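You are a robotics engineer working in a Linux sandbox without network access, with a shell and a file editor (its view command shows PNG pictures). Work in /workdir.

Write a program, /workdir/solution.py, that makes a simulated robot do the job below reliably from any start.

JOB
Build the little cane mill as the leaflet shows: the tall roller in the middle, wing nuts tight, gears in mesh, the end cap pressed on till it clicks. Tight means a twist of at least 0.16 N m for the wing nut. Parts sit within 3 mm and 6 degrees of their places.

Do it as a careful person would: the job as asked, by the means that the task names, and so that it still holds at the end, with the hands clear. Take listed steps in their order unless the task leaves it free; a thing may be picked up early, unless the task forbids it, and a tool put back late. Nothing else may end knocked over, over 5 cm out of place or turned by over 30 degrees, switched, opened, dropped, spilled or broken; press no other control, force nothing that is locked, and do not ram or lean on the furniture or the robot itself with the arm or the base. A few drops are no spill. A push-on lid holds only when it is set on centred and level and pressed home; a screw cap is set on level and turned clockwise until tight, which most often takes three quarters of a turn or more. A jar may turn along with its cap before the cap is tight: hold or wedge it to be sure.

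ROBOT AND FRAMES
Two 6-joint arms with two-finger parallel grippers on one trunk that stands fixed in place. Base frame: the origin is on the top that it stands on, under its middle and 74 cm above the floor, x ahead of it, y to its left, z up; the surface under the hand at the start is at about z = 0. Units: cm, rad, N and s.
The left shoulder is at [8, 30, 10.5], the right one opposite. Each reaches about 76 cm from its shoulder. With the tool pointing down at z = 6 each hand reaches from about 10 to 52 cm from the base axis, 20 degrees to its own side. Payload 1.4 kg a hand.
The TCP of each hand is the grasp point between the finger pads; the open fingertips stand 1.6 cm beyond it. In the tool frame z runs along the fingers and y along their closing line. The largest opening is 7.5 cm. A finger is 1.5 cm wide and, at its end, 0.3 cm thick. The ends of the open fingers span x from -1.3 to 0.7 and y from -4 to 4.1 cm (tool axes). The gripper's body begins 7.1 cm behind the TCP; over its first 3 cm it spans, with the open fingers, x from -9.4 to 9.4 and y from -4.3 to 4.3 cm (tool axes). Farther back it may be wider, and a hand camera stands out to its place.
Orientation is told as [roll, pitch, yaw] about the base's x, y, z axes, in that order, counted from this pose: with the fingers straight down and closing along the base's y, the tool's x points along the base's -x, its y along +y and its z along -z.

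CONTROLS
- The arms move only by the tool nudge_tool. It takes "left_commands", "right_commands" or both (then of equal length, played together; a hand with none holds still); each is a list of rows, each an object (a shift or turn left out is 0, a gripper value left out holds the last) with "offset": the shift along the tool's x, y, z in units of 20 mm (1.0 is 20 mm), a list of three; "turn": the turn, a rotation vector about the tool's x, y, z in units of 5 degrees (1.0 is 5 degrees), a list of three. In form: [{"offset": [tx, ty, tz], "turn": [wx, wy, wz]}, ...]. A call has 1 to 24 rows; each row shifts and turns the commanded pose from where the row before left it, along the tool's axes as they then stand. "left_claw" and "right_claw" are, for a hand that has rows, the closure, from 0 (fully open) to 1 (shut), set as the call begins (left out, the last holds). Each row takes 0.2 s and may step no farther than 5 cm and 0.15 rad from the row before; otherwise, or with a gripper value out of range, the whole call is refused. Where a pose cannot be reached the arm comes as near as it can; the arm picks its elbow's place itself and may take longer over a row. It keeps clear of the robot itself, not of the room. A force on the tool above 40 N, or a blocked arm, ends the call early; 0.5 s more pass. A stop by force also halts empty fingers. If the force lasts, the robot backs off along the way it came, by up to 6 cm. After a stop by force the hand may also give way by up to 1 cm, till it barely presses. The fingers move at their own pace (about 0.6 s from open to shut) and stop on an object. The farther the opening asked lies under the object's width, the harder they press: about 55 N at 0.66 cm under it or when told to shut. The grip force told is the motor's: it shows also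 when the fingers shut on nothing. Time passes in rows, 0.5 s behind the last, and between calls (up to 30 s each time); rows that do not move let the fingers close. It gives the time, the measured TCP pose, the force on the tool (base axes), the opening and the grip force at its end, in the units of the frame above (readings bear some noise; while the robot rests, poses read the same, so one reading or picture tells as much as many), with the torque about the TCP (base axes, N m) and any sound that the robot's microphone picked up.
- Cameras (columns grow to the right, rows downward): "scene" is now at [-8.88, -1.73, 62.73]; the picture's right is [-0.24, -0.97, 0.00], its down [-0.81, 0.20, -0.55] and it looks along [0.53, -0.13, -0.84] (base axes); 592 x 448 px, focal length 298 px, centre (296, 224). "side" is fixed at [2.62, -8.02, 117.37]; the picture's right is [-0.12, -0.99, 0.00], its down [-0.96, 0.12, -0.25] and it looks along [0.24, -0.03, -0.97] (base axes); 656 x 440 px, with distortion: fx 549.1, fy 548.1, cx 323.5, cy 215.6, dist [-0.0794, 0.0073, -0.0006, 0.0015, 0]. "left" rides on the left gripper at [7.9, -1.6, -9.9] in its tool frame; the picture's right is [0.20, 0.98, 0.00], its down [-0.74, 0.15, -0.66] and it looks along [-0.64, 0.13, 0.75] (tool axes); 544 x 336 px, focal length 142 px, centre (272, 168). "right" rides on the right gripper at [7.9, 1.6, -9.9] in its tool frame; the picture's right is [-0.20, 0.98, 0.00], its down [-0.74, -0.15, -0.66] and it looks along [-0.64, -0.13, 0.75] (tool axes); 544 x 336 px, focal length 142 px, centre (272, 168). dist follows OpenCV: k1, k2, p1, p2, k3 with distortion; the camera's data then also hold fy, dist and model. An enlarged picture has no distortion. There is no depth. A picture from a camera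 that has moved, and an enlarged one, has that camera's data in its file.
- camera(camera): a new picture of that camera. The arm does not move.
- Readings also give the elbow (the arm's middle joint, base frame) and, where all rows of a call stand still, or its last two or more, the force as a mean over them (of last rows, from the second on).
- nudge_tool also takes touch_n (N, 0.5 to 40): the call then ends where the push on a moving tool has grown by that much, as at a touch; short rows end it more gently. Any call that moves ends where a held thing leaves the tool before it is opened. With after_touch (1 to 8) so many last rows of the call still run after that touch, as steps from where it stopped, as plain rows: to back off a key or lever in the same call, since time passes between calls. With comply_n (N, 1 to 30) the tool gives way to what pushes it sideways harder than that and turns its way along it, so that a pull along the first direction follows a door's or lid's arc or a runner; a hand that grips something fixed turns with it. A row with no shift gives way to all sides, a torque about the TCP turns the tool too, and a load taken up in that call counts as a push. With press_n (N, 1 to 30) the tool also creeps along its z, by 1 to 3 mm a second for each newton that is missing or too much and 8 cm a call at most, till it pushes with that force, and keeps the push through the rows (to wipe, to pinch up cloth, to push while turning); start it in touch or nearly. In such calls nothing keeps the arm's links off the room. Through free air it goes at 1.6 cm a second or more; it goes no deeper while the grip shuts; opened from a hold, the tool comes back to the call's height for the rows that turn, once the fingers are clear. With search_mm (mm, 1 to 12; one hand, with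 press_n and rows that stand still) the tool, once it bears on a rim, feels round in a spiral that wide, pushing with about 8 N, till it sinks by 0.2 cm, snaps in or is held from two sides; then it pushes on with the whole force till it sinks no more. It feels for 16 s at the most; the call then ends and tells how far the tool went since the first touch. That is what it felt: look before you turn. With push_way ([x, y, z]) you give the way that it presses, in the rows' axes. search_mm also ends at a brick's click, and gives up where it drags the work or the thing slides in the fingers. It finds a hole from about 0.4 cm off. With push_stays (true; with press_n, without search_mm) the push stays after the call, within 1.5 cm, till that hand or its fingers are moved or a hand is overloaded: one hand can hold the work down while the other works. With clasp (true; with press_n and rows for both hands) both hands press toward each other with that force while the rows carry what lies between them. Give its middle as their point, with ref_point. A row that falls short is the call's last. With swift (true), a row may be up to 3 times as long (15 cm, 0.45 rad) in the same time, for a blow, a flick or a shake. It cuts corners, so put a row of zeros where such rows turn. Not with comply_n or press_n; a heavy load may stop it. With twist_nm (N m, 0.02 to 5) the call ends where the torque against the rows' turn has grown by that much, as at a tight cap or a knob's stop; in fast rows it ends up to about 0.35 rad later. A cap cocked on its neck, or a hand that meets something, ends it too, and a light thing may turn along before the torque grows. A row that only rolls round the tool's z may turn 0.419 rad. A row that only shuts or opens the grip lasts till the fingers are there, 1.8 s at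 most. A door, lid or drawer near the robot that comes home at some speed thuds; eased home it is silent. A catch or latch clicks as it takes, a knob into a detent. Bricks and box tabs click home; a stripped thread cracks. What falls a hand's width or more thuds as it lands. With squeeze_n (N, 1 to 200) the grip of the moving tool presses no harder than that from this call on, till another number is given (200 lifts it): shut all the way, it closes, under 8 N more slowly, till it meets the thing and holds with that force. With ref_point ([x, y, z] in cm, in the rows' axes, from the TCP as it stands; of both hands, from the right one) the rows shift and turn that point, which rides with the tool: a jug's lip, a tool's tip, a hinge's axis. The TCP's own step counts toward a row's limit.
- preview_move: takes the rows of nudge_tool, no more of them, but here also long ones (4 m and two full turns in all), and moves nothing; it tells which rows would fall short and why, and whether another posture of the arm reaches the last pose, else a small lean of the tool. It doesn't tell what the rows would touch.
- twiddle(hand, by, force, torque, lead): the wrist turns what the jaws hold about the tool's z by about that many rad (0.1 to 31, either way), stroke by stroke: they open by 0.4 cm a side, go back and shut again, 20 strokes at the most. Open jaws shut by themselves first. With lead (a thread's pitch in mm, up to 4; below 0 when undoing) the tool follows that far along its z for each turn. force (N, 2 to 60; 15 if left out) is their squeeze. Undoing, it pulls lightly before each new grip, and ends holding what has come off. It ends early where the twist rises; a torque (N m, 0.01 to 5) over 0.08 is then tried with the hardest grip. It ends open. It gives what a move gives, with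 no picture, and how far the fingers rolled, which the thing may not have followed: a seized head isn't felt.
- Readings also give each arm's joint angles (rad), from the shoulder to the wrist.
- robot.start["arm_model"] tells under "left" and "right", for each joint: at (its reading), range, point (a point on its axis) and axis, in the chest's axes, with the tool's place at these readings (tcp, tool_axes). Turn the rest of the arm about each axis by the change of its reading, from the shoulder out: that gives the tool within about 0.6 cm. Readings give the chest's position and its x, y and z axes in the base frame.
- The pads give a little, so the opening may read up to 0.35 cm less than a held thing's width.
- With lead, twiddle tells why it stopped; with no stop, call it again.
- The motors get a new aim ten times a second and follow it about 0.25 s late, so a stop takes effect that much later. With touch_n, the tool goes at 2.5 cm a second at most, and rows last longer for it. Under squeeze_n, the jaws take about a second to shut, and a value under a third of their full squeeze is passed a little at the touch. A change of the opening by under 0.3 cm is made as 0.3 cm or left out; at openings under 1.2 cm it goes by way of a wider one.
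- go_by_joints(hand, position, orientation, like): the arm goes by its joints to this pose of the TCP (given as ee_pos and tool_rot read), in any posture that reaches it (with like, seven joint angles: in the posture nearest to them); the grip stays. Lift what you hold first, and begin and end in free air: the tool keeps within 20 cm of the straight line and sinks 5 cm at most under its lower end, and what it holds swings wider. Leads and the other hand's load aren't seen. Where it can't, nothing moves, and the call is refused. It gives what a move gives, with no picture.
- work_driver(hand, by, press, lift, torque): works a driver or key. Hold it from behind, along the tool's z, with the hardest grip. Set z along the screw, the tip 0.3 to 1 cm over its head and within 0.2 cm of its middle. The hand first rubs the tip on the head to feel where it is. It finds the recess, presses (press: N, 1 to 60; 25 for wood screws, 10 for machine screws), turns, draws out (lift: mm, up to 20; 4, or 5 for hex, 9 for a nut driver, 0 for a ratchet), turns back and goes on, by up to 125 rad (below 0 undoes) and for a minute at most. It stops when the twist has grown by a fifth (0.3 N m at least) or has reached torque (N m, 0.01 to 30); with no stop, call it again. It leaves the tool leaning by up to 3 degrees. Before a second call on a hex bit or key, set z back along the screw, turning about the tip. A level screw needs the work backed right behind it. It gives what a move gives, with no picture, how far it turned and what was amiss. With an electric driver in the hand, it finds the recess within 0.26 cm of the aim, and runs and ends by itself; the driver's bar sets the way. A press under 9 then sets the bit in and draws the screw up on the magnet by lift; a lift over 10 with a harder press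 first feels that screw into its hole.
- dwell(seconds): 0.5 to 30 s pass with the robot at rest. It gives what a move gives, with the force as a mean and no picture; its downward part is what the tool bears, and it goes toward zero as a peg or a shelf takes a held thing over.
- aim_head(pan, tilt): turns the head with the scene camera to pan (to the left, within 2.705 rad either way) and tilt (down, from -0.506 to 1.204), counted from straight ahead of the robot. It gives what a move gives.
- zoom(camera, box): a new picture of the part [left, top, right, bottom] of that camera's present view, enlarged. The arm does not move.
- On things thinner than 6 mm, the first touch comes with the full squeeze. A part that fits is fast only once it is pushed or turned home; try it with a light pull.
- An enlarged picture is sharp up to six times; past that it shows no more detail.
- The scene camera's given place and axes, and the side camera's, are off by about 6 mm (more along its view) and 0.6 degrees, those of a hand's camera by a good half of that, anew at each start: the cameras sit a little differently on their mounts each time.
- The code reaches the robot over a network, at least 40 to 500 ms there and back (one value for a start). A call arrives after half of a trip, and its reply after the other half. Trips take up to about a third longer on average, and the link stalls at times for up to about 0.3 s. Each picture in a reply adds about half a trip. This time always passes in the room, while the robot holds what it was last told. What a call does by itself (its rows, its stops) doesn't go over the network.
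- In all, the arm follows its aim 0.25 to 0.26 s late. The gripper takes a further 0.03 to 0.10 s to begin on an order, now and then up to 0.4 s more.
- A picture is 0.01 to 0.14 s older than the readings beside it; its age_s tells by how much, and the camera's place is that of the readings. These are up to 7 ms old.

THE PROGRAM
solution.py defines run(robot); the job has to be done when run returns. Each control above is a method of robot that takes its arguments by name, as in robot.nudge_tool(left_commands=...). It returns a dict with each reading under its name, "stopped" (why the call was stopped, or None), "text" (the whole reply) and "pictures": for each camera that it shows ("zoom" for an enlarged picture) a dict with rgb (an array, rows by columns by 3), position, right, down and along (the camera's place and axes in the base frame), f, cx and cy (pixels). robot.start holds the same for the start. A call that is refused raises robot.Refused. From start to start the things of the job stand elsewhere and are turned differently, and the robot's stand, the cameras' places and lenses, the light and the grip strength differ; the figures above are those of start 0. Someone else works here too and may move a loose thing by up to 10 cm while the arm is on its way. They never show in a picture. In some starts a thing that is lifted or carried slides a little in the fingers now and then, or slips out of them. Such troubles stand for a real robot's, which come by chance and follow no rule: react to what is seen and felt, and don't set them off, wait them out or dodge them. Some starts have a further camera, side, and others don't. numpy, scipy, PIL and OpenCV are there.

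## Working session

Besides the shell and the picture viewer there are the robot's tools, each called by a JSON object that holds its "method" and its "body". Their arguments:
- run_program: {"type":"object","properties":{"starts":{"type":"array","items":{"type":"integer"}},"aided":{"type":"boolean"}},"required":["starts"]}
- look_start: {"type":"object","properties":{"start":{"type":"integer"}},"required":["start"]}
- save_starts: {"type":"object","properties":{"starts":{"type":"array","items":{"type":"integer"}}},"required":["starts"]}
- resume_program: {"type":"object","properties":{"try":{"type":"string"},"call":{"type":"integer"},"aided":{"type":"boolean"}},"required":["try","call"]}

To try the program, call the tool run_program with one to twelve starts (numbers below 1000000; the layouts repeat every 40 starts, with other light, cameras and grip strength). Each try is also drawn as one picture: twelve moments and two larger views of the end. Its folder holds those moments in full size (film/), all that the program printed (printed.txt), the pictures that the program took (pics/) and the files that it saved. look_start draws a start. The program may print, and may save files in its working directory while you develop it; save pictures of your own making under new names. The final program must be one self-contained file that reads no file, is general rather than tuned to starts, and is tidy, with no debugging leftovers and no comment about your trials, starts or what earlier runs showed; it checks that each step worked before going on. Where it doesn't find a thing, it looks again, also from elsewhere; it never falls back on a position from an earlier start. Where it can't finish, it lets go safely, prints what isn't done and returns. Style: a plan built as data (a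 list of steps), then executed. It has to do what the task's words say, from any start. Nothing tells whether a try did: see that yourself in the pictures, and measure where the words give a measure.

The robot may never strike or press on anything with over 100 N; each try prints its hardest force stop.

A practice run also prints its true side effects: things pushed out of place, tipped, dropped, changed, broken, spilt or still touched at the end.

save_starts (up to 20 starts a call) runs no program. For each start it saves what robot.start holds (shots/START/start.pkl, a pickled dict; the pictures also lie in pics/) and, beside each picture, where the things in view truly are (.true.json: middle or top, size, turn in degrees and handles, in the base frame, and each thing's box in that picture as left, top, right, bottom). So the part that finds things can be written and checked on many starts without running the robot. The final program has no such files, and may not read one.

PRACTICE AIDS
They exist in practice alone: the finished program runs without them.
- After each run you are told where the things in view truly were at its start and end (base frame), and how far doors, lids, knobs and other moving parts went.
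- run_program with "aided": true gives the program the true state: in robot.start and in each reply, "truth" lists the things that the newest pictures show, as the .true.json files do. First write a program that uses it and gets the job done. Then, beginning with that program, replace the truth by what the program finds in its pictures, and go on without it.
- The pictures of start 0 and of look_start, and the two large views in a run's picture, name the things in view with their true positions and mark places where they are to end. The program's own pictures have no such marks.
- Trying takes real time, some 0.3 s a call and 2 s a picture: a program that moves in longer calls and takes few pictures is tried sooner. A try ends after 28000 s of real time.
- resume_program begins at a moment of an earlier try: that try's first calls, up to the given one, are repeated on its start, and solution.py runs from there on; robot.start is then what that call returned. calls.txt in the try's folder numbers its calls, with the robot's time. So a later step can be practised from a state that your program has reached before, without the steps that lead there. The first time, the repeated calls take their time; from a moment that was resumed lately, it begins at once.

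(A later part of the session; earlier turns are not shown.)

```bash
cd /workdir && cat src/g_eyes.py
```

```text
# ---------------------------------------------------------------- telling the parts in pictures

HUES = {"red": (-16, 10), "bronze": (12, 41), "yellow": (43, 85)}


def ramp(x, zero, one):
    return np.clip((x - zero) / (one - zero), 0, 1)


def grey_of(rgb):
    """The colour that grey things have in a picture."""
    pixels = rgb[::3, ::3, :3].reshape(-1, 3).astype(np.float32)
    dull = pixels[np.ptp(pixels, axis=1) < 0.4 * pixels.max(1)]
    return np.maximum(np.median(dull if len(dull) else pixels, 0), 20)


def colour_share(view, colour):
    """How much each pixel looks like that colour, from 0 to 1."""
    balanced = cv2.GaussianBlur(view.rgb.astype(np.float32), (0, 0), 0.8) / view.grey
    hue, vividness, light = cv2.split(cv2.cvtColor(balanced.astype(np.float32), cv2.COLOR_RGB2HSV))
    if colour == "black":
        return ramp(light, 0.8, 0.5) * ramp(vividness * light, 0.25, 0.15)
    hue, (low, high) = (hue + 60) % 360 - 60, HUES[colour]
    return ramp(vividness, 0.3, 0.5) * ramp(light, 0.08, 0.2) * ramp(hue, low - 4, low + 4) * ramp(hue, high + 4, high - 4)


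def edge_field(view, blur, known, margin=2):
    """At each pixel, twice the angle of the edge there, as a vector as long as the edge is clear,
    and whether anything but the known solids may show there."""
    image = view.level(max(0.7, 0.4 * blur))
    gx, gy = (cv2.Sobel(image, cv2.CV_32F, dx, 1 - dx, scale=max(1.0, 0.4 * blur) / 8) for dx in (1, 0))
    xx, yy, xy = (cv2.transform(product, np.ones((1, 3))) for product in (gx * gx, gy * gy, gx * gy))
    power = xx + yy + (0.9 + 0.014 * image[..., 0]) ** 2
    shows = ~silhouette(view, known, 2) & ~silhouette(view, view.covers, margin)
    return cv2.GaussianBlur(np.dstack([xx - yy, 2 * xy, power]) * (shows / power)[..., None], (0, 0), blur)


def silhouette(view, solids, grow=0):
    mask = np.zeros(view.rgb.shape[:2], np.uint8)
    for shape, T in solids:
        M = inv(view.C) @ T
        for hull in shape.hulls:
            seen = apply(M, hull)
            if seen[:, 2].max() > 1:
                corners = np.clip(view.pixels(seen), -9000, 9000).round().astype(np.int32)
                cv2.fillConvexPoly(mask, cv2.convexHull(corners), 1)
    return (cv2.dilate(mask, np.ones((2 * grow + 1,) * 2, np.uint8)) if grow else mask) > 0


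def sample(image, uv):
    return cv2.remap(image.astype(np.float32, copy=False), uv.astype(np.float32), None, cv2.INTER_LINEAR)


def match(view, field, shape, T, offsets):
    """How well a shape's edges agree with an edge field at T moved by each offset, the share of them that may show,
    and their length."""
    sighting = Sighting(view, shape, [T], most=90, pitch=0.25 * view.scale(T[:3, 3]))
    _, uv, normals, _ = sighting.trace(False)
    if len(uv) < 8:
        return np.zeros(len(offsets)), np.zeros(len(offsets)), 0.0
    middle = apply(T, shape.centre)
    uv, shifts = uv.astype(np.float32), (view.project(middle + offsets) - view.project(middle)).astype(np.float32)
    got = cv2.remap(field, shifts[:, :1] + uv[:, 0], shifts[:, 1:] + uv[:, 1], cv2.INTER_NEAREST)
    weights = np.zeros((len(uv), 3, 2), np.float32)
    weights[:, 0, 0], weights[:, 1, 0], weights[:, 2, 1] = normals[:, 0] ** 2 - normals[:, 1] ** 2, 2 * normals.prod(1), 1
    return *(got.reshape(len(offsets), -1) @ weights.reshape(-1, 2) / len(uv)).T, sighting.length


def orientations(kind):
    """The ways in which a part may lie, in steps that shift its ends by a few mm."""
    step = min(0.5 / kind.shape.radius, 25 * DEG)

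    def steps(span, size):
        return np.linspace(0, span, max(1, round(span / size)), endpoint=False)

    rolls = steps(2 * math.pi / kind.turns, min(step, 10 * DEG if kind is GEAR else 1)) if kind.turns < 24 else [0.0]
    return [rot(Z * azimuth) @ rot(Y * tilt * DEG) @ rot(Z * (roll - azimuth)) for tilt in kind.tilts
            for azimuth in steps(2 * math.pi * (tilt % 180 > 0), step / max(math.sin(tilt * DEG), 0.3))
            for roll in (rolls[:3] if kind is GEAR else rolls)]


def guesses(kind, views, point, reach, known, count=5):
    """The poses near a point at which a part's edges best agree with the views."""
    fields = [edge_field(view, 0.09 * view.scale(point), known) for view in views]
    line = np.arange(-reach, reach + 0.01, 0.1 + 0.03 * reach)
    grid = np.stack(np.meshgrid(line, line), -1).reshape(-1, 2)
    grid = grid[np.linalg.norm(grid, axis=1) <= reach]
    grids = [grid @ view.C[:3, :2].T for view in views]
    found = []
    for R in orientations(kind):
        T = resting(kind, R, point)
        middle, merit = apply(T, kind.middle), 0.0
        A, b = np.diag([0.001, 0.001, 0.03]), np.zeros(3)
        sights = []
        for view, field, offsets in zip(views, fields, grids):
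            agreement, _, length = match(view, field, kind.pattern, T, offsets)
            if agreement.max() > 0.12:
                best = offsets[agreement.argmax()]
                ray = unit(middle + best - view.C[:3, 3])
                across = np.eye(3) - np.outer(ray, ray)
                A, b = A + across, b + across @ best
                merit += (agreement.max() - 0.12) * length
                sights.append((across, best, length))
        shift = np.linalg.solve(A, b)
        merit -= sum(0.1 * length * min(np.linalg.norm(across @ (shift - best)) / 0.3, 2) ** 2
                     for across, best, length in sights)
        found.append((merit, shifted(T, shift)))
    kept = []
    for _, T in sorted(found, key=lambda pair: -pair[0]):
        if len(kept) < count and all(unlikeness(kind, T, other) > 0.4 for other in kept):
            kept.append(T)
    return kept


def unlikeness(kind, A, B):
    """By how much (cm) two poses of a part differ in the room that they take."""
    return float(kind.shape.distance(apply(inv(A) @ B, kind.skin)).max())


def evidence(kind, fit, T, others):
    """How much of the pictures a fitted part explains."""
    total = sum((support - 0.22) * s.length for support, s in zip(fit.support, fit.sightings))
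    if kind.colour in HUES or kind.colour == "black":
        for view in (s.view for s in fit.sightings):
            inside = silhouette(view, [(kind.shape, T)]) & ~silhouette(view, others + view.covers)
            total += 1.5 * (colour_share(view, kind.colour)[inside] - 0.4).sum() / view.scale(T[:3, 3]) ** 2
    return total


def fit_part(kind, views, T, covers, shift=0.25, turn=None, scales=(1.0, 0.3, 0.0)):
    turn = min(8.0, 20.0 / kind.shape.radius) if turn is None else turn
    unknown = Unknown(T, shift, turn, about=apply(T, kind.middle))
    cameras = {view: [Unknown(view.C, 0.2, 0.001)] for view in views if view.camera in ARM_BASE and len(views) > 1}
    sightings = [Sighting(view, kind.shape, [unknown], cameras.get(view), covers, 300) for view in views]
    fit = Fit(sightings, sum(cameras.values(), [unknown]))
    return fit.run(scales), unknown.T


def identify(world, kinds, views, point, reach):
    """The part near a point that best explains the views, with the fit's score and the evidence for it."""
    covers, known, tried = world.covers(), world.solids(fixtures=False), []
    rigid = known + [solid for solid in world.bystanders if solid[0] is LEAFLET_SHAPE]
    for kind in kinds:
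        for T in guesses(kind, views, point, reach, known):
            fit, T = fit_part(kind, views, T, covers)
            skin = apply(T, kind.skin)
            amiss = max(-world.distance(skin, rigid).min(), world.distance(skin, world.solids()).min())
            tried.append((evidence(kind, fit, T, covers) - 15 * max(amiss - 0.4, 0), fit.score, Part(kind, T)))
    return max(tried, key=lambda entry: entry[0])


# ---------------------------------------------------------------- the cameras

AREA = (-28.0, 36.0, -56.0, 58.0)
SEARCHES = [[BRIDGE, CRANK], [BUSH, NUT], [CAP], [KING_ROLLER, SIDE_ROLLER], [GEAR], [SPACER]]


class Eyes:
    def __init__(self, link, world):
        self.link, self.world, self.lenses = link, world, link.robot.start["pictures"]
        self.fixes = {camera: np.eye(4) for camera in self.lenses if camera not in world.arms}
        self.greys = {}

    def place(self, camera):
        if camera in self.fixes:
            return self.fixes[camera] @ camera_pose(self.lenses[camera])
        return self.world.arms[camera].camera_at(self.world.arms[camera].q)

    def shoot(self, camera, point, height):
        """An enlarged picture that spans about so many cm from top to bottom round a point."""
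        lens, C = self.lenses[camera], self.place(camera)
        size, seen = np.array(lens["rgb"].shape[1::-1]), apply(inv(C), point)
        depth = max(seen[2], 1.0)
        flat = seen[:2] / depth
        k1, k2 = lens["dist"][:2] if lens.get("dist") is not None else (0.0, 0.0)
        middle = lens["f"] * flat * (1 + k1 * (flat @ flat) + k2 * (flat @ flat) ** 2) + (lens["cx"], lens["cy"])
        half = size / 2 * np.clip(height * lens["f"] / depth / size[1], 1 / 6, 0.98)
        middle = np.clip(middle, half, size - half)
        picture = self.link.call("zoom", camera=camera, box=[*(middle - half), *(middle + half)])["pictures"]["zoom"]
        if camera not in self.greys or height > 30:
            self.greys[camera] = grey_of(picture["rgb"])
        covers = [cover for arm in self.world.arms.values() for cover in arm.covers(camera != arm.side)]
        return View(picture, C, camera, covers, self.greys[camera])

    def shoot_fixed(self, point, height):
        return [self.shoot(camera, point, height) for camera in self.fixes]

    def close_ups(self, arm):
        """A function that takes pictures of a point with this hand's camera and the fixed ones."""
        return lambda point, height: [self.shoot(arm.side, point, height)] + self.shoot_fixed(point, height)

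    def find_mill(self):
        """Set the world frame on the mill's foot, and put the fixed cameras right by it."""
        view = self.shoot("scene", np.array([33.0, -10.0, 2.0]), 90.0)
        xy = np.stack(np.meshgrid(np.arange(10, 62, 0.25), np.arange(-55, 45, 0.25), indexing="ij"), -1)
        red = sample(colour_share(view, "red"), view.project(np.dstack([xy, 0 * xy[..., 0] + 2.7]))) > 0.5
        red = cv2.morphologyEx(ndimage.binary_fill_holes(red).astype(np.uint8), cv2.MORPH_OPEN, np.ones((26, 26), np.uint8))
        labels, count = ndimage.label(red)
        if not count:
            raise Trouble("the mill's foot is not in sight")
        patch = xy[labels == 1 + np.bincount(labels[red > 0] - 1).argmax()]
        long_way = np.linalg.eigh(np.cov(patch.T))[1][:, 1]
        guess = pose([*patch.mean(0), -TABLE], rot(Z * wrap(heading(long_way) - math.pi / 2, math.pi)))
        for camera in list(self.fixes):
            tiles = [self.shoot(camera, apply(guess, (4, y, 2)), 47.0) for y in (36, -35, 0)]
            mill, (score, _) = max(((T, (fit.score, fit)) for T, fit in (self._fit_mill(tiles, guess, k) for k in (1, 1.7))),
                                   key=lambda entry: entry[1][0])
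            self.fixes[camera] = inv(mill)
            if score < 0.28:
                del self.fixes[camera]
        if not self.fixes:
            raise Trouble("the mill's foot can't be made out")
        mills = [inv(fix) for fix in self.fixes.values()]
        mill = pose(np.mean([T[:3, 3] for T in mills], 0), rot(Z * np.mean([heading(T[:3, 0]) for T in mills])))
        mill[2, 3] = -TABLE
        self.world.set_stand(inv(mill))

    @staticmethod
    def _fit_mill(tiles, guess, spread):
        mill = Unknown(guess, 1.0 * spread, [0.8, 0.8, 1.5 * spread])
        sightings = [Sighting(view, shape, [mill], most=400) for view in tiles for shape in (FOOT_SHAPE, BOARD_SHAPE)]
        fit = Fit(sightings, [mill]).run((1.0, 0.5, 0.2, 0.05, 0.0))
        return mill.T, fit

    def _follow_foot(self, views, spread):
        """Move the mill to where its foot shows. Returns how clearly it does."""
        world = self.world
        for doubt in (spread, 0.3):
            mill, covers = Unknown(world.mill, [doubt, doubt, 0.01], [0.01, 0.01, 4 * doubt]), world.solids(fixtures=False)
            fit = Fit([Sighting(view, FOOT_SHAPE, [mill], covers=covers) for view in views], [mill]).run((1.0, 0.5, 0.2, 0.0, 0.0))
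            far, turn = gap(mill.T, world.mill)
            say("mill %.2f" % fit.score, fit.counts, mill.T[:3, 3], "%.2f" % (heading(mill.T[:3, 0]) / DEG))  # DEV
            if far + 10 * turn < 0.2:
                break
            world.move_mill(mill.T)
        return fit.score * (sum(fit.counts) > 150)

    def check_mill(self):
        """See whether the foot has shifted on the board. Returns the topmost parts in it that don't show where they should."""
        world, before = self.world, self.world.mill
        views = self.shoot_fixed(before[:3, 3] + 4 * Z, 28.0)
        for spread in (0.3, 1.0, 2.5):
            if self._follow_foot(views, spread) > 0.35 + 0.03 * spread:
                break
            world.move_mill(before)
        return [part for part in world.seated() if world.is_open(part.seat, part.kind, world.parts) and self.is_absent(part, views)]

    def is_absent(self, part, views):
        fit, T = fit_part(part.kind, views, part.T, self.world.covers([part]), 0.15, 2.0)
        if part.seat is None or fit.score < 0.35 and sum(fit.counts) > 60: say("   still", part.kind.name, "%.2f" % fit.score, fit.counts, apply(T, part.kind.middle) - part.middle)  # DEV
        return sum(fit.counts) > 60 and fit.score < 0.3

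    def find_turn(self, part, shape, period):
        """See how a seated part is turned, by a shape on it that repeats after so many degrees."""
        views, covers = self.shoot_fixed(apply(part.seat, shape.centre), 8.0), self.world.covers([part])
        tried = []
        for turn in range(-period // 2, period // 2, period // 6):
            place = Unknown(part.seat @ spin(turn * DEG), [0.1, 0.1, 0.04], [0.01, 0.01, period / 15])
            cameras = [Unknown(view.C, 0.05, 0.001) for view in views]
            fit = Fit([Sighting(view, shape, [place], [camera], covers, pitch=1.0) for view, camera in zip(views, cameras)],
                      [place] + cameras).run((1.0, 0.3, 0.0, 0.0))
            tried.append((fit.score, rotvec(inv(part.seat) @ place.T)[2], fit))
        score, turn, fit = max(tried, key=lambda entry: entry[0])
        part.T = part.seat = part.seat @ spin(turn)
        say("turn", part.kind.name, ["%.0f:%.2f" % (t[1] / DEG, t[0]) for t in tried], "-> %.1f" % (wrap(heading(part.T[:3, 0]), 60 * DEG) / DEG), fit.counts)  # DEV
        show("turn", fit)  # DEV
        return heading((inv(self.world.mill) @ part.T)[:3, 0])

    def check_parts(self):
        """Look again at the loose parts, and forget those that aren't where they were."""
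        for part in self.world.loose():
            if self.is_absent(part, self.shoot_fixed(part.middle, 2 * part.kind.shape.radius + 6)):
                self.world.lose(part)

    def tiles(self):
        return [view for x in (-10.0, 14.0) for y in (37, -35, 1) for view in self.shoot_fixed(np.array([x, y, 2.0]), 48.0)]

    def find_bystanders(self, tiles):
        """The leaflet and the cloth, which the arms keep clear of."""
        views = self.shoot_fixed(np.array([28.0, 0.0, 10.0]), 50.0)
        fits = []
        for x in (21.0, 24.0):
            stand = Unknown(pose((x, 0, TABLE)), [2.0, 3.0, 0.05], [0.1, 0.1, 4.0])
            fit = Fit([Sighting(view, LEAFLET_SHAPE, [stand]) for view in views], [stand]).run((1.0, 0.5, 0.2, 0.05, 0.0))
            fits.append((fit.score, stand.T))
        score, T = max(fits, key=lambda pair: pair[0])
        self.world.bystanders.append((LEAFLET_SHAPE, T))
        xy = area_grid(0.5, 10.0)
        yellow = self._cue(tiles, lambda view: colour_share(view, "yellow"), xy, 2.5, [])
        labels, count = ndimage.label(ndimage.binary_opening(yellow > 0.4, iterations=3))
        for patch in (xy[labels == label] for label in range(1, count + 1)):
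            if len(patch) > 150:
                centre = cv2.minEnclosingCircle(patch.astype(np.float32))[0]
                self.world.bystanders.append((heap_shape(0.5 + 0.5 * math.sqrt(len(patch) / math.pi)), pose((*centre, TABLE))))
        return score

    def _cue(self, views, paint, xy, height, known):
        """What the views' paint shows at that height over each place, leaving out what is known."""
        pts = np.dstack([xy, ground(xy) + height])
        total, weight = 0.0, 1e-6
        for view in views:
            uv = view.project(pts)
            seen = view.inside(uv) & (sample(silhouette(view, view.covers, 12), uv) < 0.5)
            total = total + seen * sample(paint(view) * ~silhouette(view, known, 2), uv)
            weight = weight + seen
        return total / weight

    def _template_cue(self, views, kind, xy):
        """For each place, how well the best of a few poses of a part agrees with the views, and its height."""
        solids = self.world.solids()
        known = self.world.solids(fixtures=False) + [(FOOT_SHAPE, self.world.mill), (RIM_SHAPE, np.eye(4))]
        fields = [edge_field(view, 0.16 * view.scale(np.zeros(3)), known, 25) for view in views]
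        girth = kind.shape.half[0]
        best, heights = np.zeros(xy.shape[:2]), np.zeros(xy.shape[:2])
        turns = [np.eye(3)] + [rot(Z * azimuth * DEG) @ rot(Y * 90 * DEG) for azimuth in range(0, 180, 20)]
        for i, j in itertools.product(range(0, xy.shape[0], 40), range(0, xy.shape[1], 40)):
            patch, cells = xy[i:i + 40, j:j + 40], np.s_[i:i + 40, j:j + 40]
            centre = np.array([*patch.mean((0, 1)), 0.0])
            offsets = np.dstack([patch, ground(patch)]).reshape(-1, 3) - centre
            pairs = nearest_views(views, fields, centre)
            for R in turns if pairs else ():
                height = -((kind.skin - kind.middle) @ R[2]).min()
                T = pose(centre + Z * height - R @ kind.middle, R)
                agreement, share = np.transpose([match(view, field, kind.pattern, T, offsets)[:2] for view, field in pairs], (1, 0, 2))
                each = agreement / np.sqrt(np.maximum(share, 0.3))
                core = apply(T, kind.middle + np.outer((-1, 1), Z) * (3.0 - girth))[:, None] + offsets
                fits = World.distance_to(core.reshape(-1, 3), solids).reshape(2, -1).min(0) > girth - 1.2
                got = (fits * (each.mean(0) + each.max(0)) / 2).reshape(patch.shape[:2])
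                heights[cells] = np.where(got > best[cells], height, heights[cells])
                best[cells] = np.maximum(got, best[cells])
        return best, heights

    def candidates(self, views, kind):
        """Points where the views seem to show such a part that isn't known yet, the likeliest first."""
        xy, height = area_grid(0.3), 1.2
        if kind.colour in ("steel", "grey"):
            cue, height = self._template_cue(views, kind, xy)
            least = 0.15
        else:
            in_tray = kind.colour != "red" and any(part.kind.colour == kind.colour for part in self.world.lost)
            known = [solid for solid in self.world.solids() if not in_tray or solid[0] is not FOOT_SHAPE] + [(RIM_SHAPE, np.eye(4))]
            blur, least = {"red": (4.0, 0.04), "black": (1.3, 0.4)}.get(kind.colour, (0.7, 0.06))
            cue = self._cue(views, lambda view: colour_share(view, kind.colour), xy, height, known)
            cue = ndimage.gaussian_filter(cue, blur / 0.3)
        peaks = (cue == ndimage.maximum_filter(cue, 11)) & (cue > least)
        pts = np.dstack([xy, ground(xy) + height])[peaks][np.argsort(-cue[peaks])]
        return pts[self.world.distance(pts, self.world.solids()) > 0.4]

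    def name_part(self, kinds, close_up, point, enough=9.0):
        """Look for a missing part at a point. If one is clearly there, it is known from now on; if a hint of one, it is a lead."""
        size = max(kind.shape.radius for kind in kinds)
        worth, score, part = identify(self.world, self.world.missing(kinds), close_up(point, 2 * size + 6), point, 1.2 + 0.25 * size)
        say("  ", point, part.kind.name, "score %.2f worth %.1f" % (score, worth), part.middle, "%.0f" % (part.tilt / DEG))  # DEV
        if score > 0.36 and worth > enough:
            self.world.parts.append(part)
            return True
        if score > 0.26 and worth > 4:
            self.world.leads.append((worth, part))
        return False

    def sort_rollers(self):
        """Of the loose rollers, the one that shows the most of a long shaft is the tall one."""
        world, readings = self.world, []
        rollers = world.loose(KING_ROLLER) + world.loose(SIDE_ROLLER)
        for roller in rollers if world.loose(KING_ROLLER) and len(rollers) == 3 else ():
            views, covers = self.shoot_fixed(apply(roller.T, 7 * Z), 24.0), world.covers([roller])
            ends = [roller.T, roller.T @ pose(10.5 * Z, rot(X * math.pi))][:1 + (roller.tilt > 45 * DEG)]
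            best = {}
            for kind in (KING_ROLLER, SIDE_ROLLER):
                fits = [fit_part(kind, views, T, covers, 0.15, 2.0) for T in ends]
                best[kind] = max(((evidence(kind, fit, T, covers), T) for fit, T in fits), key=lambda pair: pair[0])
            readings.append((best[KING_ROLLER][0] - best[SIDE_ROLLER][0], roller, best))
        for rank, (_, roller, best) in enumerate(sorted(readings, key=lambda reading: -reading[0])):
            say("sort", roller.kind.name, roller.middle, ["%.1f" % v[0] for v in best.values()])  # DEV
            roller.kind = SIDE_ROLLER if rank else KING_ROLLER
            roller.T = best[roller.kind][1]

    def survey(self, views, close_up):
        """Find the parts that aren't known yet; close_up(point, height) gives views of a point."""
        for kinds in SEARCHES:
            checked, points = [], None
            while self.world.missing(kinds) and len(checked) < 13:
                if points is None:
                    points = list(self.candidates(views, kinds[-1]))
                points = [p for p in points if all(np.linalg.norm(p - q) > 1.5 for q in checked)]
                if not points:
                    break
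                checked.append(points[0])
                if self.name_part(kinds, close_up, points[0]):
                    points = None


def area_grid(pitch, margin=0.0):
    x0, x1, y0, y1 = AREA
    return np.stack(np.meshgrid(np.arange(x0, x1 + margin, pitch), np.arange(y0, y1, pitch), indexing="ij"), -1)


def nearest_views(views, fields, point):
    """For each camera, the view that has the point nearest to its middle, with its field."""
    best = {}
    for view, field in zip(views, fields):
        off = np.abs(view.project(np.array(point)) / view.size - 0.5).max()
        if off < best.get(view.camera, (0.55,))[0]:
            best[view.camera] = (off, view, field)
    return [entry[1:] for entry in best.values()]
```

```bash
cd /workdir && cat src/f_world.py; cat tmp/why.py tmp/off.py tmp/cm.py tmp/rep.py lg.sh
```

```text
# ---------------------------------------------------------------- what stands where, and room to move

FAR = 3.0


@dataclass(eq=False)
class Part:
    """A part at T. Once it is built in it has a seat, and may be known by a finer shape than its kind's.
    Misses are the hands and tool poses with which it has been gripped in vain; home is where it was last taken from."""
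    kind: Kind
    T: np.ndarray
    seat: np.ndarray = None
    detail: Shape = None
    misses: tuple = ()
    home: np.ndarray = None
    tight: bool = False

    @property
    def middle(self):
        return apply(self.T, self.kind.middle)

    @property
    def tilt(self):
        return angle_between(self.T[:3, 2], Z)


class World:
    def __init__(self):
        self.parts, self.lost, self.leads, self.arms, self.mill = [], [], [], {}, np.eye(4)
        self.board, self.stand = (BOARD_SHAPE, np.eye(4)), []
        self.bystanders = [self.board]

    def lose(self, part):
        self.parts.remove(part)
        self.lost.append(part)

    def with_parts(self, parts):
        other = copy.copy(self)
        other.parts = parts
        return other

    def move_mill(self, T):
        for part in self.seated():
            part.T, part.seat = T @ inv(self.mill) @ part.T, T @ inv(self.mill) @ part.seat
        self.mill = T

    def seated(self, *kinds):
        return [p for p in self.parts if p.seat is not None and (not kinds or p.kind in kinds)]

    def seated_at(self, seat, *kinds):
        return min(self.seated(*kinds), key=lambda p: np.linalg.norm(p.seat[:2, 3] - seat[:2, 3]))

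    def loose(self, kind=None):
        return [p for p in self.parts if p.seat is None and (kind is None or p.kind is kind)]

    def missing(self, kinds=KINDS):
        return [kind for kind in kinds if sum(p.kind is kind for p in self.parts) < kind.count]

    def is_open(self, seat, kind, parts):
        """Whether none of these parts stands over the seat of a part of that kind."""
        over = [(p.kind.solid, p.T) for p in parts if p.T[2, 3] > seat[2, 3] + 0.1 and p.kind is not kind]
        return self.distance_to(seat[:3, 3] + np.outer(np.arange(0, 18, 0.5), Z), over).min() > 0.3

    def open_leads(self, kinds):
        """Where the pictures have hinted at a missing part, the likeliest first."""
        leads = []
        for _, part in sorted(self.leads, key=lambda lead: -lead[0]):
            if part.kind in self.missing(kinds) and all(np.linalg.norm(part.middle - p.middle) > 1.5 for p in self.parts + leads):
                leads.append(part)
        return leads

    def set_stand(self, T):
        """Place the robot, whose own base frame has the pose T."""
        trunk = Shape()
        trunk.rod((0, 0, 0), (0, 0, 10), 6.0)
        trunk.rod((0, 0, 8), (-10, 0, 70), 4.0)
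        for shoulder in ARM_BASE.values():
            trunk.rod(shoulder * (1, 1, 0), shoulder + 4 * Z, 4.5)
        self.stand = [(trunk.finish(), T)]
        for arm in self.arms.values():
            arm.stand = T

    def solids(self, without=(), fixtures=True):
        """Everything but the arms, as (shape, pose) pairs."""
        held = [arm.held for arm in self.arms.values()]
        parts = [(p.kind.solid, p.T) for p in self.parts if p not in without and p not in held]
        return parts + [(FOOT_SHAPE, self.mill)] + self.bystanders if fixtures else parts

    def covers(self, without=()):
        return self.solids(without) + [(SLAB_SHAPE, np.eye(4))]

    def distance(self, pts, solids, reach=FAR):
        return np.minimum(ground_distance(pts), self.distance_to(pts, solids, reach))

    @staticmethod
    def distance_to(pts, solids, reach=FAR):
        """How far points (n, 3) lie from the solids; true up to `reach` (a number, or one for each)."""
        best = np.full(len(pts), 99.0)
        if not len(pts):
            return best
        low, high, most = pts.min(0), pts.max(0), np.max(reach)
        reach = np.broadcast_to(reach, len(pts))
        for shape, T in solids:
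            centre, half = apply(T, shape.centre), np.abs(T[:3, :3]) @ shape.half
            if (centre + half + most < low).any() or (centre - half - most > high).any():
                continue
            near = np.flatnonzero(pts[:, 2] < centre[2] + half[2] + reach)
            for axis in (1, 0):
                near = near[abs(pts[near, axis] - centre[axis]) < half[axis] + reach[near]]
            for some in np.array_split(near, len(near) // 20000 + 1) if len(near) else ():
                best[some] = np.minimum(best[some], shape.distance(apply(inv(T), pts[some])))
        return best

    def clearance(self, T, balls, solids, reach=FAR):
        """For each pose (n, 4, 4) of a set of balls, the least gap between them and the solids."""
        pts = balls[:, :3] @ T[:, :3, :3].transpose(0, 2, 1) + T[:, None, :3, 3]
        radii = np.tile(balls[:, 3], len(T))
        gaps = self.distance(pts.reshape(-1, 3), solids, radii + reach) - radii
        return np.minimum(gaps.reshape(len(T), len(balls)).min(1, initial=reach), reach)

    def arm_clearance(self, arm, q, opening, without=(), load=None, reach=FAR):
        """For readings (n, 6), the least gap round the arm, its hand and the balls that it carries."""
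        points, axes, T = arm.chain(q)
        solids = self.solids(without) + self.stand
        balls = hand_balls(arm.side, round(opening, 1))
        gaps = self.clearance(T, balls if load is None else np.vstack([balls, load]), solids, reach)
        for (a, b, r), count in zip(link_ends(points, axes)[2:], (5, 3, 3)):
            pts = np.linspace(a, b, count).reshape(-1, 3)
            gaps = np.minimum(gaps, self.distance(pts, solids, r + reach).reshape(count, len(q)).min(0) - r)
        return np.minimum(gaps, arm.room(q, opening))

    @staticmethod
    def load_of(arm):
        """Balls round the part that an arm holds, in the tool's frame."""
        skin = apply(arm.in_hand, arm.held.kind.skin[::2]) if arm.held else np.zeros((0, 3))
        return np.column_stack([skin, np.full(len(skin), 0.1)])

    def find_path(self, arm, goal):
        """Joint readings from where the arm is to the goal, clear of everything."""
        start, opening, load, rng = arm.q, arm.opening, self.load_of(arm), np.random.default_rng(1)
        ends = np.array([start, goal])
        end_gaps, end_places = self.arm_clearance(arm, ends, opening, load=load), arm.tool_at(ends)[:, :3, 3]
        most_droop = max(0.11, arm.droop(ends).max() + 0.02)

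        def length(path):
            return float(np.linalg.norm(np.diff(path, axis=0) * [45, 45, 35, 20, 18, 8], axis=1).sum())

        def room_to_spare(q):
            away = np.linalg.norm(arm.tool_at(q)[:, None, :3, 3] - end_places, axis=-1)
            needed = np.minimum((end_gaps - 0.2 * abs(end_gaps) - 0.1 + growth * away).min(1), margin)
            return np.minimum(self.arm_clearance(arm, q, opening, load=load) - needed, most_droop - arm.droop(q))

        def free(a, b):
            q = np.linspace(a, b, math.ceil(length([a, b])) + 2)
            return room_to_spare(q[len(q) // 8::len(q) // 4 + 1]).min() > 0 and room_to_spare(q).min() > 0

        def onward(path, spread):
            """Steps up or aside from the end of a path, those that gain the most room first."""
            q, T = path[-1], arm.tool_at(path[-1])
            lifted, room = arm.joints(np.array([shifted(T, Z * height) for height in (2.5, 5, 8, 12)]))
            lifts = rng.uniform(0, 1 + 3 * spread, (24, 1)) * [0, -0.5, -0.2, 0.1, 0, 0]
            vias = np.clip(q + lifts + rng.normal(0, spread, (24, 6)), JOINT_LOW + 0.1, JOINT_HIGH - 0.1)
            vias = np.vstack([lifted[room > 0.03], vias[vias[:, 2] > 0.6]])
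            gains = 25 * self.arm_clearance(arm, vias, opening, load=load) + 10 * spread * arm.tool_at(vias)[:, 2, 3].clip(0, 35)
            return [(length(path + [via]) - gain, path + [via]) for via, gain in zip(vias, gains)]

        def grown(paths, spread):
            some = paths[:1] + paths[1:][-6::2] + [paths[i] for i in rng.integers(0, len(paths), len(paths) // 10)]
            longer = sorted((pair for path in some for pair in onward(path, spread)), key=lambda pair: pair[0])
            return list(itertools.islice((path for _, path in longer[:40] if free(*path[-2:])), 6))

        def straightened(path):
            for i in range(1, len(path) - 1):
                if free(path[i - 1], path[i + 1]):
                    return straightened(path[:i] + path[i + 1:])
            return path

        for growth, margin, rounds in ((0.3, 2.2, 1), (0.12, 1.5, 1), (0.04, 0.8, 3)):
            firsts, lasts = [[start]], [[goal]]
            for spread in (None, *(0.04, 0.15, 0.3, 0.45) * rounds):
                known = len(firsts), len(lasts)
                if spread:
                    firsts, lasts = firsts + grown(firsts, spread), lasts + grown(lasts, spread)
                pairs = [(a, b) for i, a in enumerate(firsts) for j, b in enumerate(lasts)
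                         if not spread or i >= known[0] or j >= known[1]]
                for a, b in sorted(pairs, key=lambda ab: length(ab[0] + ab[1][::-1]))[:200]:
                    if free(a[-1], b[-1]):
                        return straightened(a + b[::-1])
        raise Trouble(f"no free way for the {arm.side} arm")
# why a loose part can't be taken: why.py world kindname [before-step-index]
exec(open('tmp/off.py').read())
def why(w,p,spot,side):
    g=grips_of(p.kind); arm=w.arms[side]; places=spot.poses(); tools=(places[:,None]@g.poses).reshape(-1,4,4)
    W=np.tile(g.widths,len(places)); lean=np.degrees(np.arccos(-tools[:,2,2]))
    al=np.flatnonzero((tools[:,2,2]<.2)&(abs(tools[:,2,1])<.6))
    def show(tag): print('   ',side,tag,len(al),{float(x):(int((W[al]==x).sum()),int(lean[al][W[al]==x].min()),int(lean[al][W[al]==x].max())) for x in np.unique(W[al])})
    S=[pose(Z*h)@tools for h,_ in spot.way]+[tools@pose(-Z*APPROACH)]
    for k,T in enumerate(S): al=al[arm.joints(T[al])[1]>.07]
    show('ik')
    sols=[('ground',[])]+[('fix%d'%i,[f]) for i,f in enumerate(w.bystanders+[(FOOT_SHAPE,w.mill)])]+[(q.kind.name+str(q.middle.round()),[(q.kind.solid,q.T)]) for q in w.parts if q is not p]+[('self',None)]
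    for tag,sol in sols:
        n0=len(al)
        for T in S:
            gp=np.zeros(len(al))
            for x in np.unique(W[al]):
                m=W[al]==x; o=round(x+LEAST_PLAY,1); gp[m]=w.clearance(T[al[m]],hand_balls(side,o),sol) if sol is not None else w.arm_clearance(arm,arm.joints(T[al[m]])[0],o,[p])
            al=al[gp>.1]
        if len(al)<n0: show(tag)
if __name__=='__main__':
  for f,name in zip(sys.argv[1::2],sys.argv[2::2]):
    b,_=peek(f); w=b.world
    for s in PLAN:
        if s.kind.name==name: break
        if w.loose(s.kind) and s.skill!='tighten': p=w.loose(s.kind)[0]; p.T=p.seat=b.seat_of(s)
    for p in w.loose(s.kind):
        pass
        p.T=levelled(p.kind,p.T); print(f,name,p.middle,'axis',p.T[:3,2],'leaflet',w.bystanders[1][1][:2,3],'%.0f'%(heading(w.bystanders[1][1][:3,0])/DEG),'stand',w.stand[0][1][:2,3])
        for side in w.arms: why(w,p,Spot(p.T,p.kind.turns),side)
# load the dev build offline and restore a checkpoint without a robot
import sys,os,pickle
sys.path.insert(0,'/workdir')
import glob
exec(compile(''.join(open(f).read() for f in sorted(glob.glob('/workdir/src/*.py')))+open('/workdir/harness.py').read(),'sol','exec'))
say=lambda *a: print(*a)
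def peek(path):
    _D['robot']=None
    b, tag, args, parts = _U(open(path,'rb')).load()
    b.world.board=b.world.bystanders[0]; b.world.leads=getattr(b.world,"leads",[])
    for a in b.world.arms.values(): a.caution=getattr(a,'caution',0.0)
    return b,args
exec(open('tmp/off.py').read()); exec(open('tmp/rep.py').read())
run='runs/044_start173'; b,_=peek(run+'/ck/0770.pkl'); b2,_=peek(run+'/ck/0789.pkl'); w=b.world
for s,a in w.arms.items(): a.held=None; a.link.last=b2.link.last
print([(p.kind.name,p.middle.round(1)) for p in b2.world.loose() if p.kind is BRIDGE])
w.loose(BRIDGE)[0].T=b2.world.loose(BRIDGE)[0].T if b2.world.loose(BRIDGE) else w.loose(BRIDGE)[0].T
views=[View(picture(run,n),b.eyes.place(c),c,[]) for n,c in zip((783,784),b.eyes.fixes)]
os.chdir('tmp')
for it in range(3):
    mill = Unknown(w.mill, [1,1, 0.01], [0.01, 0.01, 4]); covers=w.solids(fixtures=False)
    fit = Fit([Sighting(view, FOOT_SHAPE, [mill], covers=covers) for view in views], [mill]).run((1.0, 0.5, 0.2, 0.0, 0.0))
    print(fit.score,fit.support,fit.counts,mill.T[:3,3],heading(mill.T[:3,0])/DEG); w.move_mill(mill.T); _D['n']=it; show('cm',fit)
# helpers to replay saved pictures
import json
def picture(run,n):
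    calls=[int(l.split()[0]) for l in open(run+'/calls.txt') if l.split()[-1]=='zoom']
    pics=sorted(glob.glob(run+'/pics/*_zoom.png'),key=lambda f:int(os.path.basename(f).split('_')[0])); f=pics[calls.index(n)]
    p=json.load(open(f[:-3]+'json')); p['rgb']=cv2.imread(f)[...,::-1].copy(); return p
def put_arm(arm,p,opening=7.5):
    T=camera_pose(p)@inv(arm.drawn_mount)
    arm.link.last=dict(arm.link.last); arm.link.last[arm.side+'_ee_pos']=T[:3,3]
    arm.link.last[arm.side+'_tool_rot']=Rotation.from_matrix(T[:3,:3]@TOOL_DOWN.T).as_euler('xyz'); arm.link.last[arm.side+'_grip_width']=opening
def cal_calls(run,side):
    return sorted({int(l.split()[0]) for l in open(run+'/log.txt') if ' cal '+side in l})
#!/bin/bash
# lg.sh run [from] [all]
d=$(ls -d /workdir/runs/$1* | tail -1)
if [ -n "$3" ]; then f='^ *File\|^    [ a-z~^]'; else f='^ *File\|^    [ a-z~^]\| held \| sight \| cal \|settled\|lifted\| CK over\| CK lined'; fi
awk -v n=${2:-0} '$1+0>=n || $1+0==0' $d/log.txt | grep -v "$f" | cut -c1-${W:-260}
```

```bash
cd /workdir && cat src/e_arm.py
```

```text
# ---------------------------------------------------------------- the hands' and arms' bodies

OPEN = 7.5
FINGERTIP = np.array([0.0, 0.0, 1.6])
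CAMERA_BOX = {"left": (8.25, -1.7, -10.3), "right": (8.25, 1.7, -10.3)}
PARKED = {"left": [(1.9, -0.1, 1.75, 0.95, 0, 0), (1.0, -0.5, 1.2, 1.2, 0, 0)],
          "right": [(-2.35, 0.2, 1.55, 0.9, 0, 0), (-1.2, -0.5, 1.2, 1.2, 0, 0)]}


def finger_thickness(z):
    return float(np.interp(z, [-4.5, -2.0, 0.0, 1.6], [2.4, 1.4, 0.7, 0.3]))


def finger_shape(sign):
    """A finger in the tool's frame, with its pad at y = 0."""
    s = Shape(0.3)
    for outline in ([(0.65, 1.6), (-0.7, 1.6), (-4.5, -2.4), (-4.5, -6.3), (0.9, -6.3)],
                    [(-4.5, -2.4), (-9.5, -4.5), (-9.5, -6.3), (-4.5, -6.3)]):
        s.block([(x, 0, z) for x, z in outline], [(x, sign * finger_thickness(z), z) for x, z in outline], False)
    return s.finish()


def palm_shape():
    s = Shape(0.3)
    s.box(-9.6, 1.0, -4.4, 4.4, -8.3, -5.3, False)
    s.drum(3.1, -19.0, -8.3, (-HAND_OFFSET, 0))
    return s.finish()


FINGER_SHAPES, PALM_SHAPE = {sign: finger_shape(sign) for sign in (1, -1)}, palm_shape()


def hand_covers(T, opening):
    fingers = [(shape, T @ pose(Y * sign * opening / 2)) for sign, shape in FINGER_SHAPES.items()]
    return fingers + [(PALM_SHAPE, T)]


@lru_cache(maxsize=None)
def hand_balls(side, opening):
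    """Balls (x, y, z, radius) that fill a hand, in the tool's frame."""
    balls = []
    for z in (1.42, 1.0, 0.55, 0.05, -0.5, -1.15, -1.9, -2.75, -3.7, -4.7):
        r = finger_thickness(z) / 2
        back = np.interp(z, [-4.5, -2.4, 1.6], [-9.5, -4.5, -0.7]) + 1.1 * r
        for x in np.linspace(back, 0.7 - 0.8 * r, min(6, round((0.7 - back) / 0.45))):
            balls += [(x, sign * (opening / 2 + r), z, r) for sign in (1, -1)]
    balls += [(x, y, -7.0, 2.0) for x in np.linspace(-8.2, -0.4, 5) for y in (-3.1, -1.0, 1.0, 3.1)]
    balls += [(-HAND_OFFSET, 0, z, 3.5) for z in (-10, -13, -16)] + [(-8, 0, -9.5, 2.0)]
    balls += [(*p, 1.2) for p in np.linspace((-0.5, 0, -11.5), CAMERA_BOX[side], 7)[:-1]]
    return np.array(balls + [(*CAMERA_BOX[side], 2.2)])


def link_ends(points, axes):
    """The thick parts of an arm as (from, to, radius)."""
    base, shoulder, elbow, bend, wrist = (points[..., i, :] for i in range(5))
    motor = wrist - 7.0 * axes[..., 4, :]
    return [(base - 8 * Z, shoulder, 4.5), (shoulder, elbow, 4.2), (elbow, bend, 4.2), (bend, motor, 3.8),
            (wrist, motor, 3.3)]


def line_distance(pts, a, b):
    off, along = pts - a, b - a
    share = np.clip((off * along).sum(-1) / (along * along).sum(-1), 0, 1)
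    return np.linalg.norm(off - share[..., None] * along, axis=-1)


def body_clearance(side, points, axes, T, opening):
    """For postures of an arm in the base frame, how far its hand keeps from that arm, the foot plates and the parked arm."""
    finger = np.array([(-0.1, -0.2, 0.1, 1.8), (-3.7, 1.3, -2.7, 1.2), (-0.2, 1.4, -5.7, 2.1), (-6.5, 1.0, -6.5, 2.8)])
    balls = np.vstack([finger + (0, opening / 2, 0, 0), (-7.2, 1.6, -8.3, 3.5), (-1.7, 1.2, -8.3, 3.7)])
    balls = np.vstack([balls, balls * (1, -1, 1, 1), (*CAMERA_BOX[side][:2], -11.0, 2.0)])
    pts = balls[:, :3] @ T[:, :3, :3].transpose(0, 2, 1) + T[:, None, :3, 3]
    other = "left" if side == "right" else "right"
    shoulder, elbow, parked = points[:, 1:2], points[:, 2:3], chain(other, PARKED[other][0])[0][1:3]
    gaps = [np.linalg.norm(np.maximum(abs(pts - base + 6 * Z) - (1.3, 7.9, 0), 0), axis=-1) - 2.3 for base in ARM_BASE.values()]
    gaps = np.min(gaps + [line_distance(pts, shoulder, elbow) - 4.1, line_distance(pts, *parked) - 5.2], 0) - balls[:, 3]
    wrist = np.stack([points[:, 3], points[:, 4], points[:, 4] - 7.0 * axes[:, 4]], 1)
    return np.hstack([gaps, np.linalg.norm(pts[:, -1:] - shoulder, axis=-1) - 7.4, line_distance(wrist, *parked) - 9.0]).min(1)


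# ---------------------------------------------------------------- an arm: its errors and its moves

ERROR_SIZES = np.r_[[0.7] * 3, [0.8 * DEG] * 3, [2.0 * DEG] * 6, [0.28, 0.28, 0.38], [0.35 * DEG] * 3, [0.5 * DEG] * 3]
STIFFNESS = np.array([300.0, 350.0, 220.0, 17.0, 10.0, 10.0])


class Trouble(Exception):
    """A step went otherwise than planned."""


class Link:
    """The robot, with its latest readings and the number of clicks that it has heard."""

    def __init__(self, robot):
        self.robot, self.last, self.clicks = robot, robot.start, 0

    def call(self, name, **arguments):
        try:
            reply = getattr(self.robot, name)(**arguments)
        except self.robot.Refused as refusal:
            raise Trouble(f"{name} was refused: {refusal}") from refusal
        if "left_ee_pos" in reply:
            self.last = reply
        self.clicks += bool(re.search(r"heard:.*(snap|click)", reply["text"]))
        return reply


@dataclass(eq=False)
class Sight:
    """By a view taken at the readings q, the camera was at C; cov is the doubt of that, as a twist round `about`."""
    view: View
    q: np.ndarray
    C: np.ndarray
    about: np.ndarray
    cov: np.ndarray
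    score: float


def rows_through(poses):
    steps = [inv(A) @ B for A, B in zip(poses, poses[1:])]
    return [{"offset": (D[:3, 3] / 2).tolist(), "turn": (rotvec(D) / (5 * DEG)).tolist()} for D in steps]


class Arm:
    """One arm. Its methods take true poses in the world; the readings differ from those by
    errors of its stand, joints and camera mount, which it learns from pictures of the mill."""

    def __init__(self, link, side):
        self.link, self.side = link, side
        self.stand, self.bias = np.eye(4), np.eye(4)
        self.drawn_mount = inv(self.read()) @ camera_pose(link.robot.start["pictures"][side])
        self.errors, self.caution = np.zeros(len(ERROR_SIZES)), 0.0
        self.held, self.in_hand, self.held_width, self.sent = None, None, 0.0, self.read()

    # ---- where it is

    def read(self):
        return read_pose(self.link.last, self.side)

    @property
    def q(self):
        return joints_for(self.side, self.read())[0]

    @property
    def opening(self):
        return float(self.link.last[self.side + "_grip_width"])

    @property
    def base(self):
        e = self.errors
        return self.bias @ self.stand @ shifted(turned(np.eye(4), e[3:6], ARM_BASE[self.side]), e[:3])

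    @property
    def mount(self):
        return self.drawn_mount @ pose(self.errors[12:15], rot(self.errors[15:18]))

    def _slack(self, q):
        """By how much the true joint angles exceed the readings: offsets, and sag under the arm's weight."""
        lean = np.sin(np.cumsum(q[..., 1:4], -1) - [0, FOREARM_BEND, FOREARM_BEND])
        load = np.cumsum((lean * [1.0, 0.6, 0.2])[..., ::-1], -1)[..., ::-1]
        slack = np.broadcast_to(self.errors[6:12], q.shape).copy()
        slack[..., 1:4] += load * self.errors[18:21]
        return slack

    def chain(self, q):
        points, axes, T = chain(self.side, q + self._slack(q))
        base = self.base
        return apply(base, points), axes @ base[:3, :3].T, base @ T

    def tool_at(self, q):
        return self.chain(np.asarray(q, float))[2]

    @property
    def tool(self):
        return self.tool_at(self.q)

    def joints(self, T):
        """The readings at which the tool has these poses, and how far inside the limits they lie."""
        true, room = joints_for(self.side, inv(self.base) @ T)
        q = true - self._slack(true - self._slack(true))
        room = np.minimum(room, np.minimum(q - JOINT_LOW, JOINT_HIGH - q).min(-1))
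        return q, np.minimum(room, q[..., 2] - FOREARM_BEND - 0.25)

    def room(self, q, opening):
        """How far the hand keeps from the robot itself: truly, and by the readings, which the robot's own guard goes by."""
        (points, axes, T), back = self.chain(q), inv(self.stand)
        truly = body_clearance(self.side, apply(back, points), axes @ back[:3, :3].T, back @ T, opening) - 0.25
        return np.minimum(truly, body_clearance(self.side, *chain(self.side, q), opening)) - self.caution

    def droop(self, q):
        """The torque (N m) with which the held part's weight tries to pivot it between the pads."""
        if not self.held:
            return np.zeros(len(q))
        lever = apply(self.in_hand, self.held.kind.centre) / 100
        return abs(self.tool_at(q)[:, 2, :3] @ cross(lever, Y)) * self.held.kind.weight

    def covers(self, whole=True):
        """The arm, or only what its own camera may see of it, as things that hide others in a picture."""
        points, axes, T = self.chain(self.q)
        links = Shape()
        for a, b, r in link_ends(points, axes)[:None if whole else 2]:
            along = 0.8 * r * unit(b - a)
            links.rod(a - along, b + along, r + 0.8)
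        if whole:
            box = apply(T, CAMERA_BOX[self.side])
            links.rod(apply(T, (-1, 0, -11.5)), box, 1.0)
            links.rod(box - 1.6 * T[:3, 2], box + 1.6 * T[:3, 2], 1.8)
        return [(links.finish(), np.eye(4))] + hand_covers(T, self.opening)

    def seen_at(self, T):
        """Take in where the tool truly is; this holds for the poses near by."""
        self.bias = T @ inv(self.tool) @ self.bias

    def camera_at(self, q):
        return self.tool_at(q) @ self.mount

    def learn(self, sights):
        """Fit the errors to some sights. Returns how far each then disagrees, in units of its doubt."""
        qs, seen, abouts = (np.array([getattr(sight, name) for sight in sights]) for name in ("q", "C", "about"))
        floor = np.diag([0.06] * 3 + [0.12 * DEG] * 3) ** 2
        whiten, unseen = np.linalg.inv(np.linalg.cholesky([sight.cov + floor for sight in sights])), np.linalg.inv(seen)

        def misfits(x):
            self.errors = x * ERROR_SIZES
            D = self.camera_at(qs) @ unseen
            shift = np.einsum("nij,nj->ni", D[:, :3, :3], abouts) + D[:, :3, 3] - abouts
            return np.einsum("nij,nj->ni", whiten, np.hstack([shift, Rotation.from_matrix(D[:, :3, :3]).as_rotvec()]))

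        def softened(x):
            each = misfits(x)
            return np.r_[(each / (1 + (each ** 2).mean(1, keepdims=True) / 4) ** 0.25).ravel(), x]

        return np.sqrt((misfits(optimize.least_squares(softened, self.errors / ERROR_SIZES, max_nfev=15).x) ** 2).mean(1))

    # ---- moving

    def aim(self, q, force=0.0):
        """The poses to command for these readings. The joints give way under the held part's weight,
        and under the force with which it is to press down."""
        points, axes, T = chain(self.side, q)
        if not self.held:
            return T
        centre = T[..., :3, :] @ np.r_[apply(self.in_hand, self.held.kind.centre), 1.0]
        torques = (cross((centre[..., None, :] - points) / 100, Z * (force - self.held.kind.weight)) * axes).sum(-1)
        return chain(self.side, q - torques / STIFFNESS)[2]

    def send(self, rows, opening=None, **options):
        """Play rows; returns the last reply. Ends at the first call that is stopped."""
        if opening is not None:
            options[self.side + "_claw"] = float(np.clip(1 - opening / OPEN, 0, 1))
        for first in range(0, len(rows), 24):
            reply = self.link.call("nudge_tool", **{self.side + "_commands": rows[first:first + 24]}, **options)
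            if "robot's body" in reply["text"]:
                self.caution += 0.3
                raise Trouble(f"the {self.side} hand came too near its own arm")
            if reply["stopped"]:
                break
        return reply

    def play(self, poses, opening=None, **options):
        """Command these poses, going on from the last one commanded."""
        rows, self.sent = rows_through([self.sent, *poses]), poses[-1]
        reply = self.send(rows, opening, **options)
        if reply["stopped"]:
            self.sent = self.aim(self.q)
        return reply

    def follow(self, path, pace=1.0):
        """Go along a path of joint readings, slower near its ends and corners."""
        self.sent, poses = self.aim(path[0]), []
        for a, b in zip(path, path[1:]):
            T = chain(self.side, np.linspace(a, b, 41))[2]
            turn = Rotation.from_matrix(T[:-1, :3, :3].transpose(0, 2, 1) @ T[1:, :3, :3]).magnitude()
            effort = np.maximum(np.linalg.norm(np.diff(T[:, :3, 3], axis=0), axis=1) / 4.2, turn / 0.14)
            done = np.r_[0, np.cumsum(effort / pace + 1e-9)]
            count = math.ceil(done[-1] + 1.0)
            speed = np.minimum(np.minimum(np.arange(count) + 1, np.arange(count, 0, -1)) / 2, 1)
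            shares = np.interp(np.cumsum(speed) / speed.sum() * done[-1], done, np.linspace(0, 1, 41))
            poses += list(self.aim(a + np.outer(shares, b - a)))
        reply = self.play(poses)
        if reply["stopped"] or gap(self.read(), chain(self.side, path[-1])[2])[0] > 2.5:
            raise Trouble(f"the {self.side} arm fell short of its way ({reply['stopped']})")

    def reach(self, *targets, force=0.0, step=1.5, **options):
        """Command straight lines through true poses. What the hand touches holds it back like a spring."""
        poses, A, pushed = [], self.tool, self.sent
        for B in targets:
            far, turn = np.maximum(gap(A, B), gap(pushed, self.aim(self.joints(B)[0], force)))
            shares = np.linspace(0, 1, max(1, math.ceil(max(far / step, turn / 0.11))) + 1)[1:]
            line = self.aim(self.joints(np.array([blend(A, B, s) for s in shares]))[0], force)
            lag = pushed @ inv(self.aim(self.joints(A)[0], force))
            poses += [blend(lag @ T, T, s) for T, s in zip(line, shares)]
            A, pushed = B, poses[-1]
        return self.play(poses, **options)

    def glide(self, *targets, **options):
        """Go through true poses in free air, making up for what the hand is off by now."""
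        self.sent = self.aim(self.q)
        return self.reach(*targets, **options)

    def settle(self, T, within=0.06, tries=3):
        """Correct the pose till the readings agree with T."""
        for _ in range(tries):
            far, turn = gap(self.tool, T)
            if far < within and turn < 5 * within * DEG + 0.2 * DEG:
                return
            self.glide(T)

    def sweep(self, poses, opening, **options):
        """Set the fingers, and once they are there go through true poses, one to a row."""
        self.sent = self.aim(self.q)
        return self.play([self.sent] * 3 + list(self.aim(self.joints(np.array(poses))[0])), opening, **options)

    def set_opening(self, opening, **options):
        return self.send([{}], opening, **options)
```

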